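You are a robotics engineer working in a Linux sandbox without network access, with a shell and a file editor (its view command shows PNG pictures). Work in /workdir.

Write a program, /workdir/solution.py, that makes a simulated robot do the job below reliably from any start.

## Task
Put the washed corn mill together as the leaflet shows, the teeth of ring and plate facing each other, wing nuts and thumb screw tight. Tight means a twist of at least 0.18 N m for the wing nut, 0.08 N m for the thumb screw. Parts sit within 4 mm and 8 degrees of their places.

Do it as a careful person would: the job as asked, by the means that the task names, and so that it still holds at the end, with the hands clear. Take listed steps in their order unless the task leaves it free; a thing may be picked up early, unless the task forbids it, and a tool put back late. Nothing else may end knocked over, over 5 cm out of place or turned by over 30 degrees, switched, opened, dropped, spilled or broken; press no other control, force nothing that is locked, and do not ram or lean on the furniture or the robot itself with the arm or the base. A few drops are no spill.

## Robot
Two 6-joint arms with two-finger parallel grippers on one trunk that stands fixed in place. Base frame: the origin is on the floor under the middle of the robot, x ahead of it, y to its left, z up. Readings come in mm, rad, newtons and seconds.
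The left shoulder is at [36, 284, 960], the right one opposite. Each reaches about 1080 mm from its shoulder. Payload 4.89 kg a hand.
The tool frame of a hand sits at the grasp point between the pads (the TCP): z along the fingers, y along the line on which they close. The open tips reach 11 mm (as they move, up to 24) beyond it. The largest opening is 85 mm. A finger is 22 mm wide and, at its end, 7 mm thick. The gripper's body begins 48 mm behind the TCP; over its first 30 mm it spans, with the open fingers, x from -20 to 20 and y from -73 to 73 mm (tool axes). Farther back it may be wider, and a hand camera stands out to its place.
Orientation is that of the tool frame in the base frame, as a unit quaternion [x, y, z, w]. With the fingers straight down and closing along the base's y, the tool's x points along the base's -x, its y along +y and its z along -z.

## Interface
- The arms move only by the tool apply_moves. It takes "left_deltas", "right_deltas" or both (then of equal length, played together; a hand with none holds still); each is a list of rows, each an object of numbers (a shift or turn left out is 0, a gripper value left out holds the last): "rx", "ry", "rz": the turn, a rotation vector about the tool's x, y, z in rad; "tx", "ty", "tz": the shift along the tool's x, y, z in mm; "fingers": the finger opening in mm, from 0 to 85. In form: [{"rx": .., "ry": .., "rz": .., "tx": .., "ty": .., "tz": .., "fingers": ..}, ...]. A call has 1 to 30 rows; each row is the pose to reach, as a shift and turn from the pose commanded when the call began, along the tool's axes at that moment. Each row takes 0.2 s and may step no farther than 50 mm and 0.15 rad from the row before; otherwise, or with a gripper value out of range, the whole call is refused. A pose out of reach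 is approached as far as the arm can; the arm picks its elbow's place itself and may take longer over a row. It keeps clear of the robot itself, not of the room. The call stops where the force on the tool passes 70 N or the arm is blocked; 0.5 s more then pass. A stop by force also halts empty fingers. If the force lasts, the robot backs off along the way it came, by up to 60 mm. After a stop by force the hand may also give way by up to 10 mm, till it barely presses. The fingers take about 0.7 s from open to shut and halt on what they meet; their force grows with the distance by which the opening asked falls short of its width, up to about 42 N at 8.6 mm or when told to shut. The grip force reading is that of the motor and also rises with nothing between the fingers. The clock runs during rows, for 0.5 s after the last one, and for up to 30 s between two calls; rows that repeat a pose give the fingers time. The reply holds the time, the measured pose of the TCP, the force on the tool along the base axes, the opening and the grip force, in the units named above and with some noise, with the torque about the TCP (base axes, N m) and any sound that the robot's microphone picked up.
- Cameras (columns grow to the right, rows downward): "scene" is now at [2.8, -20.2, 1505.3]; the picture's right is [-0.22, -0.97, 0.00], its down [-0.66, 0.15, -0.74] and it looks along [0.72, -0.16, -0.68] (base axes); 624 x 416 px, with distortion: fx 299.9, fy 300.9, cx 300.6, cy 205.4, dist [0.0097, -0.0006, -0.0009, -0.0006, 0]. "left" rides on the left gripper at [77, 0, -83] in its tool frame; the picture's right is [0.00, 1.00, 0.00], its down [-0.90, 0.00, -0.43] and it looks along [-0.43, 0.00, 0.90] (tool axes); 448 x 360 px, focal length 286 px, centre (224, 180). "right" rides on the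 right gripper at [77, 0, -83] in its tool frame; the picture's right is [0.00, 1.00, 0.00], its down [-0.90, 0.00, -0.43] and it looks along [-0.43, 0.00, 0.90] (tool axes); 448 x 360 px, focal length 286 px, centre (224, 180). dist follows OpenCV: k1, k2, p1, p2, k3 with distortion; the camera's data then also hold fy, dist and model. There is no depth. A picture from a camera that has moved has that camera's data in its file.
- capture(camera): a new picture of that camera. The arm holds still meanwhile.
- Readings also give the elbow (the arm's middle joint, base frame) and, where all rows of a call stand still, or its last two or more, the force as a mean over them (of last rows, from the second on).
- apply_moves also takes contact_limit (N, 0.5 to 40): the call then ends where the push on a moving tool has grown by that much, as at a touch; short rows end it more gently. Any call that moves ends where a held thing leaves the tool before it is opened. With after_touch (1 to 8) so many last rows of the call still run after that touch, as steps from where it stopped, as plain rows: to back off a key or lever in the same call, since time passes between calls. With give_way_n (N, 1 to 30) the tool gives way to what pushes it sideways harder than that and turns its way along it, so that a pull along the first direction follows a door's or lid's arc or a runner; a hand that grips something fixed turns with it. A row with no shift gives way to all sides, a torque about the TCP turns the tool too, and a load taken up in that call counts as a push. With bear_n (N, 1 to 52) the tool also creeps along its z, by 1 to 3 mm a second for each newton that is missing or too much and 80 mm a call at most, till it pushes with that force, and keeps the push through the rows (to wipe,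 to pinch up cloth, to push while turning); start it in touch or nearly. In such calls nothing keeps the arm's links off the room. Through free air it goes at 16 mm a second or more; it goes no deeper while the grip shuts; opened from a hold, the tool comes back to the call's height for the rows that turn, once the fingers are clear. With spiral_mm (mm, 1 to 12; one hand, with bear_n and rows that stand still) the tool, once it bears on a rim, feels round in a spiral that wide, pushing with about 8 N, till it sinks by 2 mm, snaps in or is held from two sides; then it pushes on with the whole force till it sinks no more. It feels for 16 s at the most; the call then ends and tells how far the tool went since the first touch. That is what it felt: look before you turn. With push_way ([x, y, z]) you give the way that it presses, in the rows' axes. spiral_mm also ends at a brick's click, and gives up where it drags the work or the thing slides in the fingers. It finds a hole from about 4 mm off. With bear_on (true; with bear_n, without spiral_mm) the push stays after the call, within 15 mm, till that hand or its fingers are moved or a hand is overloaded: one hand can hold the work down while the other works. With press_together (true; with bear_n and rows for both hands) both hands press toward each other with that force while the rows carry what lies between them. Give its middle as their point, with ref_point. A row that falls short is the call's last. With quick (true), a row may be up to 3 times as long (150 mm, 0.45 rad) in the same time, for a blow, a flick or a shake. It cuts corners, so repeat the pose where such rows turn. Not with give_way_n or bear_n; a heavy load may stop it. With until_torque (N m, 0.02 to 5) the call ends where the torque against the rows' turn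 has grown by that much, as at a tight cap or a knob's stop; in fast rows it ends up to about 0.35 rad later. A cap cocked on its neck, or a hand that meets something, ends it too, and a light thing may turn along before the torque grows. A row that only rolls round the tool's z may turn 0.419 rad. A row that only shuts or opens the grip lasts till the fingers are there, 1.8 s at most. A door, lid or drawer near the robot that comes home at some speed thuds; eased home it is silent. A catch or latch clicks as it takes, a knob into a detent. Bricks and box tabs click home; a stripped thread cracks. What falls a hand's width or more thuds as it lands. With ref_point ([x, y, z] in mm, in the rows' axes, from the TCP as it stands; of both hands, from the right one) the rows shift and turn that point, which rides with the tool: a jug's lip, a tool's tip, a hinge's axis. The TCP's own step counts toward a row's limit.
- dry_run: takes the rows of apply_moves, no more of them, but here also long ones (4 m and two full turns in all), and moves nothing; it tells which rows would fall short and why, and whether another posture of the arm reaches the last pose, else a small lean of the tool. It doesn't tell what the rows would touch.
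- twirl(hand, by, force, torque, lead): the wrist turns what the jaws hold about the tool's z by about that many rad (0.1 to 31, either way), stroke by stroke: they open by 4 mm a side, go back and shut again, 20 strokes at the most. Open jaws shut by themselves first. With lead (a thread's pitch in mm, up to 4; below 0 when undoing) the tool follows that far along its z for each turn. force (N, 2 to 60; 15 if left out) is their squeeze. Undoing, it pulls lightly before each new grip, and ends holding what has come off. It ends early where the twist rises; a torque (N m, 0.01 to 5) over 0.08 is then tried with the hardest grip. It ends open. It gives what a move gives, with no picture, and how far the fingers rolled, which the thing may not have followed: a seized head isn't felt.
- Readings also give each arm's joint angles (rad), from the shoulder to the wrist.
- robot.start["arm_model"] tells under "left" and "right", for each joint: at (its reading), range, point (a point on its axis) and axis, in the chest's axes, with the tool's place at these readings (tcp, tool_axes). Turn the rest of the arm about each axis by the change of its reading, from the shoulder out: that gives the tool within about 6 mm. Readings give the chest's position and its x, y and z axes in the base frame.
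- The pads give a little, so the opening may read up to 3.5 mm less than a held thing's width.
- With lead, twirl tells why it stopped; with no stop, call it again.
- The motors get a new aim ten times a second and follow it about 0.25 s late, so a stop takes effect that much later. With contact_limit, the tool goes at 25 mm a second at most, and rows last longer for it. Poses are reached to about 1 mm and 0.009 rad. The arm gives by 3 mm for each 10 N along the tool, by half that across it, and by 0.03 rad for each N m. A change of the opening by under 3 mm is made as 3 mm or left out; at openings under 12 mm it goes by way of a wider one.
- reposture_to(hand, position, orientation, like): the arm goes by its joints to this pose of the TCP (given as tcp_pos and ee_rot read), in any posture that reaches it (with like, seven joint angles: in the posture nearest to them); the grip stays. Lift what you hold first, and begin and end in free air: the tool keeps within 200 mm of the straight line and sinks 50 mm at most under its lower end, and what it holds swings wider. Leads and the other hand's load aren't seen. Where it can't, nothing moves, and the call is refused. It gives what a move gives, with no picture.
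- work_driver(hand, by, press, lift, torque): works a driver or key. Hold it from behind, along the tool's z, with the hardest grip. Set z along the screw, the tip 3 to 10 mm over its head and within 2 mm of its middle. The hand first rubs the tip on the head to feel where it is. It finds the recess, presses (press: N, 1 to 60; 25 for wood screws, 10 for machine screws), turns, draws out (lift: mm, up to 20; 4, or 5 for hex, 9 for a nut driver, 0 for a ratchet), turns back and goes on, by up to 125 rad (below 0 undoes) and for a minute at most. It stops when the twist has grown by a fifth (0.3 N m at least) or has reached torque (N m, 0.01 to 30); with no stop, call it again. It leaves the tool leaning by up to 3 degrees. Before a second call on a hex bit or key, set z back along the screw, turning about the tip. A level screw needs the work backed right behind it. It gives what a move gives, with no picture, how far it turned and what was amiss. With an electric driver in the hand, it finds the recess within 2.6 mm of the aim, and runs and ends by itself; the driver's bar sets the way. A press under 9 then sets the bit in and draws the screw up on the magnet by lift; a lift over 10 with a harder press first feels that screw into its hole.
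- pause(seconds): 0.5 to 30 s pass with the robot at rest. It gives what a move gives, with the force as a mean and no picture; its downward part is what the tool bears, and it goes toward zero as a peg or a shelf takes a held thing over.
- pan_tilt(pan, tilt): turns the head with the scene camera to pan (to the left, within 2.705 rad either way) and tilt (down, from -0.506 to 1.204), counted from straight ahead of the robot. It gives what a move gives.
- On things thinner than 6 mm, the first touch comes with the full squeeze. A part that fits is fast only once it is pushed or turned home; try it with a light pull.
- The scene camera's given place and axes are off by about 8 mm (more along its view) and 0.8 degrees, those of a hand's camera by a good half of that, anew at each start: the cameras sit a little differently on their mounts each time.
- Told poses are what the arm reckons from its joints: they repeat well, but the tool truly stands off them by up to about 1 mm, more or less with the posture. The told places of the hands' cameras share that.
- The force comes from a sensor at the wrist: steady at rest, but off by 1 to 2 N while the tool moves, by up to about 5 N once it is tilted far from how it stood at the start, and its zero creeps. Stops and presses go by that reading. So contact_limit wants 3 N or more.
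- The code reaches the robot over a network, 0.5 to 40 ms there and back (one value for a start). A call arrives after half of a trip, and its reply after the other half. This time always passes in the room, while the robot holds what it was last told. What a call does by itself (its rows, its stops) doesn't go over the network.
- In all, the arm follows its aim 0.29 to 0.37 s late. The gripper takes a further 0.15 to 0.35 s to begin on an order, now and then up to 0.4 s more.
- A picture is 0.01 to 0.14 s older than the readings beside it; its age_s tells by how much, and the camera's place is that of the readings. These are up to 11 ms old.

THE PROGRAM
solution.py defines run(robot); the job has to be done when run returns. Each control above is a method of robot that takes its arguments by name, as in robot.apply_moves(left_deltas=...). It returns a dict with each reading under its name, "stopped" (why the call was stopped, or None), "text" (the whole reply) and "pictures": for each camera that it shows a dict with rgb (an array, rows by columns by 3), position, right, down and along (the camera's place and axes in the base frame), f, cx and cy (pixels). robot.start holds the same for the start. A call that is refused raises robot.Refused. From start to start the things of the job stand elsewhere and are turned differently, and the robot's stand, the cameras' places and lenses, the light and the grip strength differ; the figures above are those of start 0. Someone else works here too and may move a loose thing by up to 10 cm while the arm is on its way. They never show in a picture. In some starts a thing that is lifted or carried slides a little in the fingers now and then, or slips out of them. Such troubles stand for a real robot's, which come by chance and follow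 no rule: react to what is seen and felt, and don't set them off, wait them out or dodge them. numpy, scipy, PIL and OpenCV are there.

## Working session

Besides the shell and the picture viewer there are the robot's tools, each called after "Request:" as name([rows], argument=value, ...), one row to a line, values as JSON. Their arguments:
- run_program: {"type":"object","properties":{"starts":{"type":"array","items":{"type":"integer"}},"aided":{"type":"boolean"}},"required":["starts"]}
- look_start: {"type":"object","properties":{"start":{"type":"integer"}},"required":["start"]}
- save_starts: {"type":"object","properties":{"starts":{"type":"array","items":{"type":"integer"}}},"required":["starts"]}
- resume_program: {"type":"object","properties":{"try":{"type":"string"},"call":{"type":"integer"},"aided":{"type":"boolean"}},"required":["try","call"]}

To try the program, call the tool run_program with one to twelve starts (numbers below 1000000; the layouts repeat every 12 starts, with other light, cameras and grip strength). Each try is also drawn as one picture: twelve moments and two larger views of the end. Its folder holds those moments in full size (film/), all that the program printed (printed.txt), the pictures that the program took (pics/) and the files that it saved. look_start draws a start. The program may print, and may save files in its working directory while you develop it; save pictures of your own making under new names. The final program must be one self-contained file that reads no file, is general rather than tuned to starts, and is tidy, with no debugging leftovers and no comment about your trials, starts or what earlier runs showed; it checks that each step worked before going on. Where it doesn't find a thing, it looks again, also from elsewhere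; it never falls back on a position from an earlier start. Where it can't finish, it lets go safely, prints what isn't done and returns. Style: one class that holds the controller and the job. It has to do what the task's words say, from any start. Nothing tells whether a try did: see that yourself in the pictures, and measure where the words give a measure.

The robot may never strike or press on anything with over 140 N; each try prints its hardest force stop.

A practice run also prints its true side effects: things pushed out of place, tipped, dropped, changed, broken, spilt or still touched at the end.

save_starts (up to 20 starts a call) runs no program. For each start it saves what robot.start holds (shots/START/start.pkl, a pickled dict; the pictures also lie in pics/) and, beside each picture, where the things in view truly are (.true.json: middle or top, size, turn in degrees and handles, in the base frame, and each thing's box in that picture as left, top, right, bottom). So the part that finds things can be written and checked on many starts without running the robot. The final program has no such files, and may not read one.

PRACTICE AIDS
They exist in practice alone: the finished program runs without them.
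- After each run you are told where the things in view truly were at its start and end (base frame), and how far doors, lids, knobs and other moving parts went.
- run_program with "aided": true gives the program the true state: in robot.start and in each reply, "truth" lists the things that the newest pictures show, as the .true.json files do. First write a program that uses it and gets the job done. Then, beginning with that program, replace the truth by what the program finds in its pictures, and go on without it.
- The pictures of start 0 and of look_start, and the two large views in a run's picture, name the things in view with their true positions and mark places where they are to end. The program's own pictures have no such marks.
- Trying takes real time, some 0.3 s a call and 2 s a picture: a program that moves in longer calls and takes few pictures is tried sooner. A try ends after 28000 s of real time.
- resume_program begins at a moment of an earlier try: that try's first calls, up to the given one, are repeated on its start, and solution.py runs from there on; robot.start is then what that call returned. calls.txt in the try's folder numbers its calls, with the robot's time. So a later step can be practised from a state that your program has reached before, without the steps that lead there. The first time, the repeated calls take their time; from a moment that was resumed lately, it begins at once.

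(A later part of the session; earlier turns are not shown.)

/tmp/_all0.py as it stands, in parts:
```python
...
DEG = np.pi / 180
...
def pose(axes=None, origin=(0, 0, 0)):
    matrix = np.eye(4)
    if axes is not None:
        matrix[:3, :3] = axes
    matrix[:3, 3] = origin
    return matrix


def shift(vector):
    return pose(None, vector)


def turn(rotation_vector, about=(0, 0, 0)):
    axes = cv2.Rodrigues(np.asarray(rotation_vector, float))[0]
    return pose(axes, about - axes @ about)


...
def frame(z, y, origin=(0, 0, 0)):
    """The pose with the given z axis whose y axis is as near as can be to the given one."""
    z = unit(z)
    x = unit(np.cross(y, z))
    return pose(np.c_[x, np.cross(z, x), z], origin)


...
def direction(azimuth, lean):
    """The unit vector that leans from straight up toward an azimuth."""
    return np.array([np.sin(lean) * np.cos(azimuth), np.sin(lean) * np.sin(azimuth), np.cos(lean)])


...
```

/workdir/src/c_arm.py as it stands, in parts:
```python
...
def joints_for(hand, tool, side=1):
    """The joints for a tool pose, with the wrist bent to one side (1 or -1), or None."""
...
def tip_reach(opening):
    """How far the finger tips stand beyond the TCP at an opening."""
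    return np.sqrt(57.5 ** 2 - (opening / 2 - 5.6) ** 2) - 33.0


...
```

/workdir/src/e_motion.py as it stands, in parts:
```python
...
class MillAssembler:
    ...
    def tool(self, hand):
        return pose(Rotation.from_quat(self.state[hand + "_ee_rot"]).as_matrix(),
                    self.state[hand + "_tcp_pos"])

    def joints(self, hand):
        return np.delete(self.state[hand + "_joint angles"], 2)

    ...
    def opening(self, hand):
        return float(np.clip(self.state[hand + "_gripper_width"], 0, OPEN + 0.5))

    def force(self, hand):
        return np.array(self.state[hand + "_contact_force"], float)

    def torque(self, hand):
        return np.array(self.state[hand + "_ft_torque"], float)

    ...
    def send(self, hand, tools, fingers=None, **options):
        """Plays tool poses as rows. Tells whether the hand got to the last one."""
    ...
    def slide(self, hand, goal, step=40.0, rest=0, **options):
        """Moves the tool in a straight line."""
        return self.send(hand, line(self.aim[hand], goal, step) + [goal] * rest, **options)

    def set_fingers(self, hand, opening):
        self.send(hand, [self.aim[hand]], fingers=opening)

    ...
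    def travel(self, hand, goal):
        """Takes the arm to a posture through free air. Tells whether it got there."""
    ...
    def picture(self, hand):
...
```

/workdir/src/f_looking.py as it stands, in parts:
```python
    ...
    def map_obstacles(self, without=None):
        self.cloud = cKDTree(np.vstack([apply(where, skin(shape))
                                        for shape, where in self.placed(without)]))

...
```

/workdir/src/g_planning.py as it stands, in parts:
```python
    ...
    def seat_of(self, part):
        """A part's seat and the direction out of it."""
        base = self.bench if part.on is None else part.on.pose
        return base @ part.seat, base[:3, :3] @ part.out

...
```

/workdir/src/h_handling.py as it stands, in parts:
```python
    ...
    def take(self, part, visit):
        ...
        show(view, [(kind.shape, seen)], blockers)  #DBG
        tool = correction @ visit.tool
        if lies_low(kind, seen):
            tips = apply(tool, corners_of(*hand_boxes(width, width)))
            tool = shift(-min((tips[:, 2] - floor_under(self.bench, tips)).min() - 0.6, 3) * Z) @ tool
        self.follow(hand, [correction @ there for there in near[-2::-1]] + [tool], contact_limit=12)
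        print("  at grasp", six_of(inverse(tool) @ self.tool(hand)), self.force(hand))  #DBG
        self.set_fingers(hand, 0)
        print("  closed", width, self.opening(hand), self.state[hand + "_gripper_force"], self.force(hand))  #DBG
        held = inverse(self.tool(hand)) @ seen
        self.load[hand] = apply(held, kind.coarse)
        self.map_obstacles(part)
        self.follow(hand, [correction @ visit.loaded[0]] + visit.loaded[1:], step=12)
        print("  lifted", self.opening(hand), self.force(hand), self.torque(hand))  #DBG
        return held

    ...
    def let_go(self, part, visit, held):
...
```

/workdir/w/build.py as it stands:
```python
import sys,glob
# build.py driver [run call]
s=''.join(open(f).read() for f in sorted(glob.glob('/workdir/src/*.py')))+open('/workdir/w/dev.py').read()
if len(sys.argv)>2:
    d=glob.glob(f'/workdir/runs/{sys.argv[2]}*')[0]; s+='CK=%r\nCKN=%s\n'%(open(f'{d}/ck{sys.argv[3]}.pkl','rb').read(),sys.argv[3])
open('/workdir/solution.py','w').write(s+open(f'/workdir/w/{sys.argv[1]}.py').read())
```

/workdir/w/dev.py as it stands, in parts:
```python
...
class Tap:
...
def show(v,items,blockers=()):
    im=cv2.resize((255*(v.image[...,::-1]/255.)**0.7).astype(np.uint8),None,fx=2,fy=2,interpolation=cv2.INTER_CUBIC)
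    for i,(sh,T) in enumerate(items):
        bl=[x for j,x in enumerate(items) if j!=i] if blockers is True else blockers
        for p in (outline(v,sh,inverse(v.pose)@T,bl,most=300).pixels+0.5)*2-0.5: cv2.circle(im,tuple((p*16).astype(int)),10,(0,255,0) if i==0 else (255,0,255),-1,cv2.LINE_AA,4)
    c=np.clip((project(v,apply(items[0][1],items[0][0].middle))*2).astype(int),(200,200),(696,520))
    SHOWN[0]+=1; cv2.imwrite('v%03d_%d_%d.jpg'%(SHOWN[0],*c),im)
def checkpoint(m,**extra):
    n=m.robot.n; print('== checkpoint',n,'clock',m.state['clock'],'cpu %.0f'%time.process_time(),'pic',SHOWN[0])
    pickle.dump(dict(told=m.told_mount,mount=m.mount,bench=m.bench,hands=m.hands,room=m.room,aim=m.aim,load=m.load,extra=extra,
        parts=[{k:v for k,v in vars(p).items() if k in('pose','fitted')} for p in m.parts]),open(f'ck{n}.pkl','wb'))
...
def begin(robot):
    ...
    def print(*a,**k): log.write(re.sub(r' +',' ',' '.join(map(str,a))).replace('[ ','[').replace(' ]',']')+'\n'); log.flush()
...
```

Request:
resume_program(try="015_start6", call=215, aided=true)

```text
start 6: the program ran to its end; ended at 588 s after 42 calls; force stops 0; side effects: none; picture: runs/018_start6/film.png
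truly, at the start (base frame, mm): feed auger middle [828.0, 288.0, 756.0], turned 178.0 degrees; grinding ring middle [673.0, -9.0, 777.0], turned -90.0 degrees; grinding plate middle [881.0, 90.0, 749.0], turned -90.0 degrees; brass collar middle [751.0, 90.0, 751.0], turned 23.0 degrees; yoke middle [846.0, 174.0, 758.0], turned 84.0 degrees; nylon spacer middle [863.0, -343.0, 753.0], turned -106.0 degrees; crank middle [925.0, -359.0, 830.0], turned -90.0 degrees; hopper middle [753.0, -394.0, 778.0], turned -2.0 degrees; wooden hopper lid middle [925.0, -211.0, 757.0], turned 25.0 degrees; small enamel cup middle [780.0, 13.0, 757.0], turned -81.0 degrees; wing nut middle [981.0, -355.0, 747.0], turned 63.0 degrees; thumb screw middle [772.0, -253.0, 746.0], turned -61.0 degrees
truly, at the end (base frame, mm): feed auger middle [880.0, -81.0, 889.0], turned -90.0 degrees; grinding ring middle [880.0, -27.0, 889.0], turned -90.0 degrees; grinding plate middle [880.0, -14.0, 888.0], turned -90.0 degrees; brass collar middle [880.0, 3.0, 888.0], turned -90.0 degrees; yoke middle [881.0, 42.0, 884.0], turned -90.0 degrees; nylon spacer middle [863.0, -343.0, 753.0], turned -106.0 degrees; crank middle [925.0, -359.0, 830.0], turned -90.0 degrees; hopper middle [753.0, -394.0, 778.0], turned -2.0 degrees; wooden hopper lid middle [925.0, -211.0, 757.0], turned 25.0 degrees; small enamel cup middle [780.0, 13.0, 757.0], turned -81.0 degrees; wing nut middle [828.0, 28.0, 889.0], turned 114.0 degrees; thumb screw middle [772.0, -253.0, 746.0], turned -61.0 degrees; leaflet middle [1119.0, 360.0, 873.0], turned -90.0 degrees
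```

```bash
cd /workdir; grep -v '^right\|^chest\|^head\|^left' runs/018*/log.txt
```

```text
[array([0.32, 1.01, 0.64, 1.65, 1.57, 0.72]), array([0.32, 1.01, 0.64, 1.65, 1.57, -2.43])]
True
down [1.01 -1.16 40.17] j6 0.72 [-0.1 -0.4 0.5] [0.08 0. -0.02] 44.0 [([828.0, 28.0, 892.0], 113.0)]
== checkpoint 221 clock 508.8 cpu 2 pic 2
closed [0.71 -0.66 40.47] j6 0.72 [-3.1 1.9 1.1] [0.23 0.14 0.] 34.0 [([828.0, 28.0, 892.0], 113.0)]
turned [0.81 -0.96 40.17] j6 -0.85 [-4.3 3. 3.7] [0.13 0.05 0.02] 34.0 [([828.0, 28.0, 891.0], 23.0)]
turned [0.21 -0.86 39.67] j6 -2.42 [-4.2 3.4 2.3] [0. 0. 0.] 34.0 [([828.0, 28.0, 891.0], -67.0)]
clock: 514.5
open [0.11 -0.76 39.67] j6 -2.42 [0.1 -0.1 0.5] [0.03 0.01 -0.02] 44.0 [([828.0, 28.0, 891.0], -67.0)]
closed [0.81 -0.46 38.17] j6 0.71 [-0.4 3.3 0.3] [0.09 0.03 -0.03] 34.0 [([828.0, 28.0, 891.0], -67.0)]
turned [0.71 -0.86 37.87] j6 -0.85 [-0.6 0.4 3.7] [0.08 0.06 0.02] 34.0 [([828.0, 28.0, 891.0], -156.0)]
turned [0.21 -0.66 37.47] j6 -2.42 [-3.8 1.6 4.2] [0.07 0.05 0.01] 34.0 [([828.0, 28.0, 891.0], 114.0)]
open [0.21 -0.66 37.47] j6 -2.43 [0.2 -0.3 0.6] [0.05 0.03 -0.02] 44.0 [([828.0, 28.0, 891.0], 114.0)]
closed [0.51 -0.46 35.37] j6 0.71 [0. -0.5 -0.1] [0.1 0. -0.05] 34.0 [([828.0, 28.0, 891.0], 114.0)]
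turned [0.51 -0.66 35.07] j6 -0.86 [-1.1 0.3 5.2] [0.07 0.07 0.02] 34.0 [([828.0, 28.0, 890.0], 24.0)]
turned [0.21 -0.66 34.77] j6 -2.43 [-0.7 -0.1 3.9] [0.11 0. 0.] 34.0 [([828.0, 28.0, 890.0], -66.0)]
open [0.31 -0.86 32.47] j6 -2.43 [-0.2 -0.1 0.6] [0.05 -0.03 -0.03] 44.0 [([828.0, 28.0, 890.0], -66.0)]
closed [0.81 -0.56 30.87] j6 0.72 [1.7 -2.4 0.3] [-0.01 -0.01 -0.04] 34.0 [([828.0, 28.0, 890.0], -67.0)]
turned [0.61 -0.86 30.57] j6 -0.85 [0.4 -2.7 3.9] [-0.1 0.04 0.01] 33.7 [([828.0, 28.0, 890.0], -156.0)]
turned [0.31 -0.56 30.47] j6 -2.42 [0.2 -2.5 3.6] [-0.06 0. 0.01] 34.0 [([828.0, 28.0, 890.0], 113.0)]
open [0.31 -0.56 30.47] j6 -2.42 [0. -0.2 0.2] [0.03 0. -0.01] 43.7 [([828.0, 28.0, 890.0], 113.0)]
closed [0.71 -0.36 28.17] j6 0.71 [1.6 -2.8 0.5] [0.01 -0.05 -0.05] 33.7 [([828.0, 28.0, 890.0], 113.0)]
turned [0.61 -0.46 27.77] j6 -0.85 [2.5 -3.1 5.2] [0.06 0.04 0.01] 33.7 [([828.0, 28.0, 889.0], 24.0)]
turned [0.51 -0.66 27.67] j6 -2.42 [0.3 -2.9 5.1] [0.11 0.05 0.02] 33.7 [([828.0, 28.0, 889.0], -66.0)]
open [0.51 -0.76 27.77] j6 -2.42 [-0.1 -0.2 0.5] [0.04 -0.01 -0.01] 43.7 [([828.0, 28.0, 889.0], -66.0)]
closed [0.41 -0.56 24.97] j6 0.71 [3.9 -3.7 0.4] [-0.09 -0.09 -0.01] 33.7 [([828.0, 28.0, 889.0], -66.0)]
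turned [0.41 -0.46 24.67] j6 -0.85 [4.2 -5.4 2.8] [-0.05 0.04 0.02] 33.7 [([828.0, 28.0, 889.0], -156.0)]
turned [0.71 -0.56 24.27] j6 -2.43 [3.1 -4.6 3.] [-0.03 -0.1 0.02] 33.7 [([828.0, 28.0, 889.0], 114.0)]
open [0.81 -0.66 24.27] j6 -2.43 [0. 0. 0.3] [0.01 -0.02 -0.01] 44.8 [([828.0, 28.0, 889.0], 114.0)]
```

```bash
cd /workdir
cat > w/t6.py <<'E'

def run(robot):
    m=begin(robot); e=m.extra; visit=e['visit']; h=visit.hand; held=e['held']; b=m.parts[6]; seat=m.seat_of(b)[0]
    def tr(): return [(x['centre'],x['yaw']) for x in m.robot.truth or [] if x['name']=='wing nut' and x['centre'][2]>800]
    def rep(t): print(t,(m.tool(h)-T)[:3,3].round(1),'j6 %.2f'%m.joints(h)[5],m.force(h),'%.3f'%(m.torque(h)@-T[:3,2]),m.opening(h))
    def pic():
        v=m.picture(h); show(v,[(b.kind.shape,b.pose)]); print(tr())
    try:
        m.let_go(b,visit,held); b.pose=shift(7*Z)@seat@turn(Z*113*DEG); m.map_obstacles()
        z=-direction(np.pi*.9,12*DEG); c=seat[:3,3]+(7+9)*Z+(0.4,-0.5,0)+z*(1,1,0)*5
        opts=[frame(z,s*b.pose[:3,1],c-tip_reach(18)*z) for s in(1,-1)]
        print([joints_for(h,T) for T in opts]); T=max(opts,key=lambda T:joints_for(h,T)[5])
        m.travel(h,joints_for(h,shift(60*Z)@T)); m.slide(h,T,10); pic(); rep('down')
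        R=np.pi+30*DEG
        for k in range(18):
            m.set_fingers(h,18); n=10 if k<11 else 24
            ok=m.send(h,[T@turn(Z*R*(i+1)/n) for i in range(n)],until_torque=0.12); rep('turned %d'%k)
            if k%3==0 or not ok: pic()
            if k==11: checkpoint(m,T=T,visit=visit,held=held)
            if not ok: break
            m.set_fingers(h,44); T=shift(-.5*Z)@T; m.send(h,[T@turn(Z*R*(1-(i+1)/10)) for i in range(10)])
        checkpoint(m,T=T,visit=visit,held=held)
        for k in range(14):
            g=m.aim[h]@turn(Z*.04); m.send(h,[g,g]); rep('more')
            if m.torque(h)@-T[:3,2]>0.6: break
        pic()
    except Exception: print(traceback.format_exc())
E
python w/build.py t6 015 215
```

```text
(no output)
```

Request:
resume_program(try="015_start6", call=215, aided=true)

```text
start 6: the program ran to its end; ended at 622 s after 69 calls; force stops 0; side effects: cm nut1 is still touched; picture: runs/019_start6/film.png
truly, at the start (base frame, mm): feed auger middle [828.0, 288.0, 756.0], turned 178.0 degrees; grinding ring middle [673.0, -9.0, 777.0], turned -90.0 degrees; grinding plate middle [881.0, 90.0, 749.0], turned -90.0 degrees; brass collar middle [751.0, 90.0, 751.0], turned 23.0 degrees; yoke middle [846.0, 174.0, 758.0], turned 84.0 degrees; nylon spacer middle [863.0, -343.0, 753.0], turned -106.0 degrees; crank middle [925.0, -359.0, 830.0], turned -90.0 degrees; hopper middle [753.0, -394.0, 778.0], turned -2.0 degrees; wooden hopper lid middle [925.0, -211.0, 757.0], turned 25.0 degrees; small enamel cup middle [780.0, 13.0, 757.0], turned -81.0 degrees; wing nut middle [981.0, -355.0, 747.0], turned 63.0 degrees; thumb screw middle [772.0, -253.0, 746.0], turned -61.0 degrees
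truly, at the end (base frame, mm): feed auger middle [880.0, -81.0, 889.0], turned -90.0 degrees; grinding ring middle [880.0, -27.0, 889.0], turned -90.0 degrees; grinding plate middle [880.0, -14.0, 888.0], turned -90.0 degrees; brass collar middle [880.0, 3.0, 888.0], turned -90.0 degrees; yoke middle [879.0, 41.0, 884.0], turned -90.0 degrees; nylon spacer middle [863.0, -343.0, 753.0], turned -106.0 degrees; crank middle [925.0, -359.0, 830.0], turned -90.0 degrees; hopper middle [753.0, -394.0, 778.0], turned -2.0 degrees; wooden hopper lid middle [925.0, -211.0, 757.0], turned 25.0 degrees; small enamel cup middle [780.0, 13.0, 757.0], turned -81.0 degrees; wing nut middle [828.0, 28.0, 886.0], turned 91.0 degrees; thumb screw middle [772.0, -253.0, 746.0], turned -61.0 degrees; leaflet middle [1119.0, 360.0, 873.0], turned -90.0 degrees
```

```bash
cd /workdir; grep -v '^right\|^chest\|^head\|^left' runs/019*/log.txt
```

```text
[array([0.32, 0.86, 0.99, 2.06, 1.57, 2.3]), array([0.32, 0.86, 0.99, 2.06, 1.57, -0.84])]
[([828.0, 28.0, 892.0], 113.0)]
down [1. -1.9 0.3] j6 2.31 [0. -0.8 1.1] 0.018 44.0
turned 0 [0.2 -0.4 0.4] j6 -1.36 [-1.1 -0.4 0.9] 0.034 18.9
[([828.0, 28.0, 891.0], -66.0)]
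turned 1 [0. -0.1 0.2] j6 -1.37 [0.2 -0.6 1.2] 0.013 18.5
turned 2 [0.2 -0. 0.3] j6 -1.37 [-0.3 -0.7 1.3] 0.025 18.9
turned 3 [0.3 -0.4 -0.3] j6 -1.37 [-0.1 -1.1 1.2] 0.030 18.1
[([828.0, 28.0, 890.0], 112.0)]
turned 4 [0. -0.4 0.1] j6 -1.37 [-0.7 -1.3 0.7] 0.021 18.9
turned 5 [0. 0.3 0.1] j6 -1.37 [0.4 -0.7 1.4] 0.018 19.2
turned 6 [0.1 -0. 0.1] j6 -1.37 [0.5 -0.8 1.2] 0.030 18.5
[([828.0, 28.0, 888.0], -67.0)]
turned 7 [-0.2 0.1 -0.2] j6 -1.37 [-0.4 -0.9 0.9] 0.033 19.2
turned 8 [-0.1 -0.3 -0.1] j6 -1.37 [-0.6 -1.9 1.] 0.029 18.5
turned 9 [-0.1 -0.4 0.3] j6 -1.37 [-0.1 -1.2 1.5] 0.021 18.9
[([828.0, 28.0, 887.0], 114.0)]
turned 10 [0. -0. 0.] j6 -1.37 [0. -0.8 1.4] 0.020 18.5
[270] apply_moves stopped in row 24 (left hand): the torque grew by the amount asked; the commanded pose is now the measured one
turned 11 [-0.1 -0.1 -0.1] j6 -1.34 [0. -1. 1.5] 0.055 20.0
[([828.0, 28.0, 886.0], 117.0)]
== checkpoint 271 clock 608.0 cpu 3 pic 6
== checkpoint 271 clock 608.0 cpu 3 pic 6
more [-0.1 -0.1 -0.1] j6 -1.37 [-0.1 -0.5 1.1] 0.153 20.7
more [-0.2 -0.1 -0.1] j6 -1.41 [0. -0.8 1.3] 0.174 21.1
more [-0.1 -0. 0.] j6 -1.45 [-0.2 -0.7 1.4] 0.216 21.5
more [-0.1 0.1 0.] j6 -1.49 [-0.4 -0.6 1.] 0.225 21.5
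more [-0.1 0.2 0.] j6 -1.53 [0. -0.9 1.6] 0.272 21.8
[277] apply_moves stopped in row 2 (left hand): the held thing left the tool; the commanded pose is now the measured one
more [-0.1 0.3 -0.4] j6 -1.57 [0.8 -1.2 1.3] 0.002 18.5
[278] apply_moves stopped in row 1 (left hand): the held thing left the tool; the commanded pose is now the measured one
more [-0.1 0.3 -0.3] j6 -1.60 [0.1 -0.6 1.2] 0.064 19.2
more [-0.1 0.4 -0.3] j6 -1.63 [0.3 -0.9 0.8] 0.124 20.0
more [-0.1 0.4 -0.3] j6 -1.67 [0.3 -0.9 1.4] 0.212 21.5
more [0. 0.2 0.2] j6 -1.70 [0.5 -2.2 2.] 0.532 19.6
more [-0.1 0.3 0.2] j6 -1.74 [0.8 -1.8 3.8] 0.555 19.6
more [0. 0.4 0.2] j6 -1.78 [0.8 -1.3 4.3] 0.621 19.2
[([828.0, 28.0, 886.0], 91.0)]
```

```bash
cd /workdir && cat > w/t7.py <<'E'

def run(robot):
    m=begin(robot); e=m.extra; visit=e['visit']; h=visit.hand; T=e['T']; b=m.parts[6]; seat=m.seat_of(b)[0]
    def tr(): return [(x['centre'],x['yaw']) for x in m.robot.truth or [] if x['name']=='wing nut' and x['centre'][2]>800]
    def rep(t): print(t,(m.tool(h)-T)[:3,3].round(1),'j6 %.1f'%(m.joints(h)[5]/DEG),m.force(h),'%.3f'%(m.torque(h)@-T[:3,2]),m.opening(h),m.state[h+'_gripper_force'],tr())
    try:
        m.set_fingers(h,44); m.picture(h); rep('open'); print([x for x in m.robot.truth if x['name']=='wing nut'])
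        T=shift(5*Z)@m.aim[h]@turn(Z*-32*DEG); m.slide(h,T); m.set_fingers(h,0); v=m.picture(h); show(v,[(b.kind.shape,b.pose)]); rep('closed')
        for k in range(26):
            g=m.aim[h]@turn(Z*.04); m.send(h,[g,g]); m.picture(h); rep('more')
            if m.torque(h)@-T[:3,2]>0.7: break
        m.set_fingers(h,30); m.picture(h); rep('open')
    except Exception: print(traceback.format_exc())
E
python w/build.py t7 019 271
```

```text
(no output)
```

Request:
resume_program(try="019_start6", call=271, aided=true)

```text
start 6: the program ran to its end; ended at 642 s after 59 calls; force stops 0; side effects: none; picture: runs/020_start6/film.png
truly, at the start (base frame, mm): feed auger middle [828.0, 288.0, 756.0], turned 178.0 degrees; grinding ring middle [673.0, -9.0, 777.0], turned -90.0 degrees; grinding plate middle [881.0, 90.0, 749.0], turned -90.0 degrees; brass collar middle [751.0, 90.0, 751.0], turned 23.0 degrees; yoke middle [846.0, 174.0, 758.0], turned 84.0 degrees; nylon spacer middle [863.0, -343.0, 753.0], turned -106.0 degrees; crank middle [925.0, -359.0, 830.0], turned -90.0 degrees; hopper middle [753.0, -394.0, 778.0], turned -2.0 degrees; wooden hopper lid middle [925.0, -211.0, 757.0], turned 25.0 degrees; small enamel cup middle [780.0, 13.0, 757.0], turned -81.0 degrees; wing nut middle [981.0, -355.0, 747.0], turned 63.0 degrees; thumb screw middle [772.0, -253.0, 746.0], turned -61.0 degrees
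truly, at the end (base frame, mm): feed auger middle [880.0, -81.0, 889.0], turned -90.0 degrees; grinding ring middle [880.0, -27.0, 889.0], turned -90.0 degrees; grinding plate middle [880.0, -14.0, 888.0], turned -90.0 degrees; brass collar middle [880.0, 3.0, 888.0], turned -90.0 degrees; yoke middle [879.0, 41.0, 884.0], turned -90.0 degrees; nylon spacer middle [863.0, -343.0, 753.0], turned -106.0 degrees; crank middle [925.0, -359.0, 830.0], turned -90.0 degrees; hopper middle [753.0, -394.0, 778.0], turned -2.0 degrees; wooden hopper lid middle [925.0, -211.0, 757.0], turned 25.0 degrees; small enamel cup middle [780.0, 13.0, 757.0], turned -81.0 degrees; wing nut middle [981.0, -355.0, 747.0], turned 63.0 degrees; wing nut middle [828.0, 28.0, 886.0], turned 84.0 degrees; thumb screw middle [772.0, -253.0, 746.0], turned -61.0 degrees; leaflet middle [1119.0, 360.0, 873.0], turned -90.0 degrees
```

```bash
cd /workdir; grep -v '^right\|^chest\|^head\|^left' runs/020*/log.txt
```

```text
open [-0.1 -0. 0.1] j6 -76.8 [-0.2 -1.3 1.2] -0.010 44.4 0.0 [([828.0, 28.0, 886.0], 117.0)]
[{'name': 'wing nut', 'centre': [828.0, 28.0, 886.0], 'size': [34.0, 15.0, 21.0], 'yaw': 117.0, 'tilt': 0, 'foot_top_z': [875.0, 896.0]}]
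closed [-0.1 -0.2 0.] j6 -44.6 [-0.8 -1.7 0.9] 0.043 4.8 17.7 [([828.0, 28.0, 886.0], 117.0)]
more [-0.2 -0.3 0.] j6 -46.7 [-0.7 -1.5 1.9] 0.189 4.8 18.2 [([828.0, 28.0, 886.0], 116.0)]
more [-0.1 -0.2 0.] j6 -49.1 [-0.4 -0.6 1.1] 0.231 4.8 18.5 [([828.0, 28.0, 886.0], 114.0)]
more [-0.1 -0.2 0.] j6 -51.3 [-0.5 -1.2 1.1] 0.258 4.8 18.3 [([828.0, 28.0, 886.0], 112.0)]
more [-0.2 -0.3 0.] j6 -53.4 [-0.1 -0.8 0.9] 0.287 4.8 18.4 [([828.0, 28.0, 886.0], 110.0)]
more [-0.2 -0.3 0.] j6 -55.5 [-0.4 -0.8 0.9] 0.302 5.2 18.7 [([828.0, 28.0, 886.0], 108.0)]
more [-0.1 -0.3 0.1] j6 -58.0 [-0.4 -0.8 0.8] 0.345 5.2 18.3 [([828.0, 28.0, 886.0], 106.0)]
more [-0.2 -0.3 0.1] j6 -60.0 [0. -0.7 0.9] 0.357 5.2 18.6 [([828.0, 28.0, 886.0], 104.0)]
more [-0.2 -0.3 0.] j6 -62.2 [-0.5 -0.9 1.8] 0.372 5.5 19.4 [([828.0, 28.0, 886.0], 103.0)]
more [-0.1 -0.2 0.1] j6 -64.5 [0.1 -0.7 1.] 0.380 5.9 19.0 [([828.0, 28.0, 886.0], 101.0)]
more [-0.2 -0.2 0.1] j6 -67.1 [0.2 -1.3 0.8] 0.407 6.3 20.3 [([828.0, 28.0, 886.0], 100.0)]
more [-0.1 -0.1 0.2] j6 -69.1 [-0.1 -0.9 1.3] 0.427 6.7 20.0 [([828.0, 28.0, 886.0], 99.0)]
more [-0.2 -0.1 0.2] j6 -71.5 [0.9 -1.1 1.1] 0.440 7.0 20.7 [([828.0, 28.0, 886.0], 97.0)]
more [-0.1 -0. 0.3] j6 -73.5 [0. -0.4 1.1] 0.455 7.8 21.1 [([828.0, 28.0, 886.0], 96.0)]
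more [-0.2 -0. 0.3] j6 -76.0 [-0.1 -0.8 1.5] 0.464 8.5 20.9 [([828.0, 28.0, 886.0], 95.0)]
more [-0.3 0.1 0.3] j6 -78.4 [1.6 -1.5 1.1] 0.453 8.9 21.1 [([828.0, 28.0, 886.0], 94.0)]
more [-0.1 0.2 0.4] j6 -80.4 [0.1 -0.6 1.5] 0.500 9.2 21.3 [([828.0, 28.0, 886.0], 94.0)]
more [-0.3 0.5 0.4] j6 -82.7 [-0.1 -0.1 1.6] 0.472 10.0 20.5 [([828.0, 28.0, 886.0], 93.0)]
more [-0.3 0.6 0.5] j6 -85.0 [0.7 -0.9 1.1] 0.487 10.4 21.3 [([828.0, 28.0, 886.0], 92.0)]
more [-0.4 0.5 0.5] j6 -87.2 [-0.3 2. 3.3] 0.527 11.1 20.3 [([828.0, 28.0, 886.0], 92.0)]
more [-0.3 0.6 0.5] j6 -89.4 [0.4 -0.6 3.2] 0.550 11.5 20.2 [([828.0, 28.0, 886.0], 91.0)]
more [-0.3 0.5 0.5] j6 -92.0 [1.1 -0.4 3.5] 0.575 12.6 20.9 [([828.0, 28.0, 886.0], 90.0)]
more [-0.3 0.6 0.5] j6 -93.9 [0.8 -0.3 3.7] 0.574 13.3 20.5 [([828.0, 28.0, 886.0], 89.0)]
more [-0.3 0.5 0.5] j6 -96.3 [1.3 -0.6 3.9] 0.597 13.7 20.5 [([828.0, 28.0, 886.0], 88.0)]
more [-0.3 0.6 0.5] j6 -98.5 [1.3 0. 3.9] 0.592 14.1 20.9 [([828.0, 28.0, 886.0], 87.0)]
more [-0.3 0.5 0.5] j6 -101.0 [1.5 -1. 4.] 0.649 14.8 20.4 [([828.0, 28.0, 886.0], 85.0)]
more [-0.2 0.6 0.5] j6 -103.1 [0.7 0.2 4.3] 0.634 15.2 21.1 [([828.0, 28.0, 886.0], 84.0)]
open [0.6 0.1 0.2] j6 -104.1 [0. -0.6 1.3] -0.001 30.0 0.1 [([828.0, 28.0, 886.0], 84.0)]
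```

```bash
cd /workdir && wc -l src/*.py && ls w | head -100 && ls runs | tail -20
```

```text
  250 src/a_geometry.py
  176 src/b_models.py
  233 src/c_arm.py
  387 src/d_vision.py
  204 src/e_motion.py
  191 src/f_looking.py
  167 src/g_planning.py
  142 src/h_handling.py
 1750 total
a.png
b.png
b1.py
ba0.py
build.py
c1.py
c2.py
c2.sh
c3.py
cal.pkl
dev.py
ed.py
geo.py
kin.py
l1.py
lay0.pkl
lay10.pkl
lay11.pkl
lay2.pkl
lay3.pkl
lay4.pkl
lay5.pkl
lay6.pkl
lay7.pkl
lay8.pkl
lay9.pkl
lib0.py
m1.py
m2.py
m3.py
m4.py
m4lib.py
m5.py
mont.py
o1.txt
o2.txt
o24.png
o26.png
o27.png
o28.png
o29.png
o30.png
o31.png
o32.png
o33.png
o34.png
o35.png
off.py
old_solution.py
p1.py
p2.py
p3.py
sv.py
t1.py
t2.py
t3.py
t4.py
t5.py
t6.py
t7.py
v1.py
view.py
011_start25
011_start27
011_start29
011_start30
011_start31
011_start32
011_start33
011_start34
011_start35
012_start0
013_start4
013_start6
014_start4
014_start6
015_start6
016_start6
017_start6
018_start6
019_start6
020_start6
```

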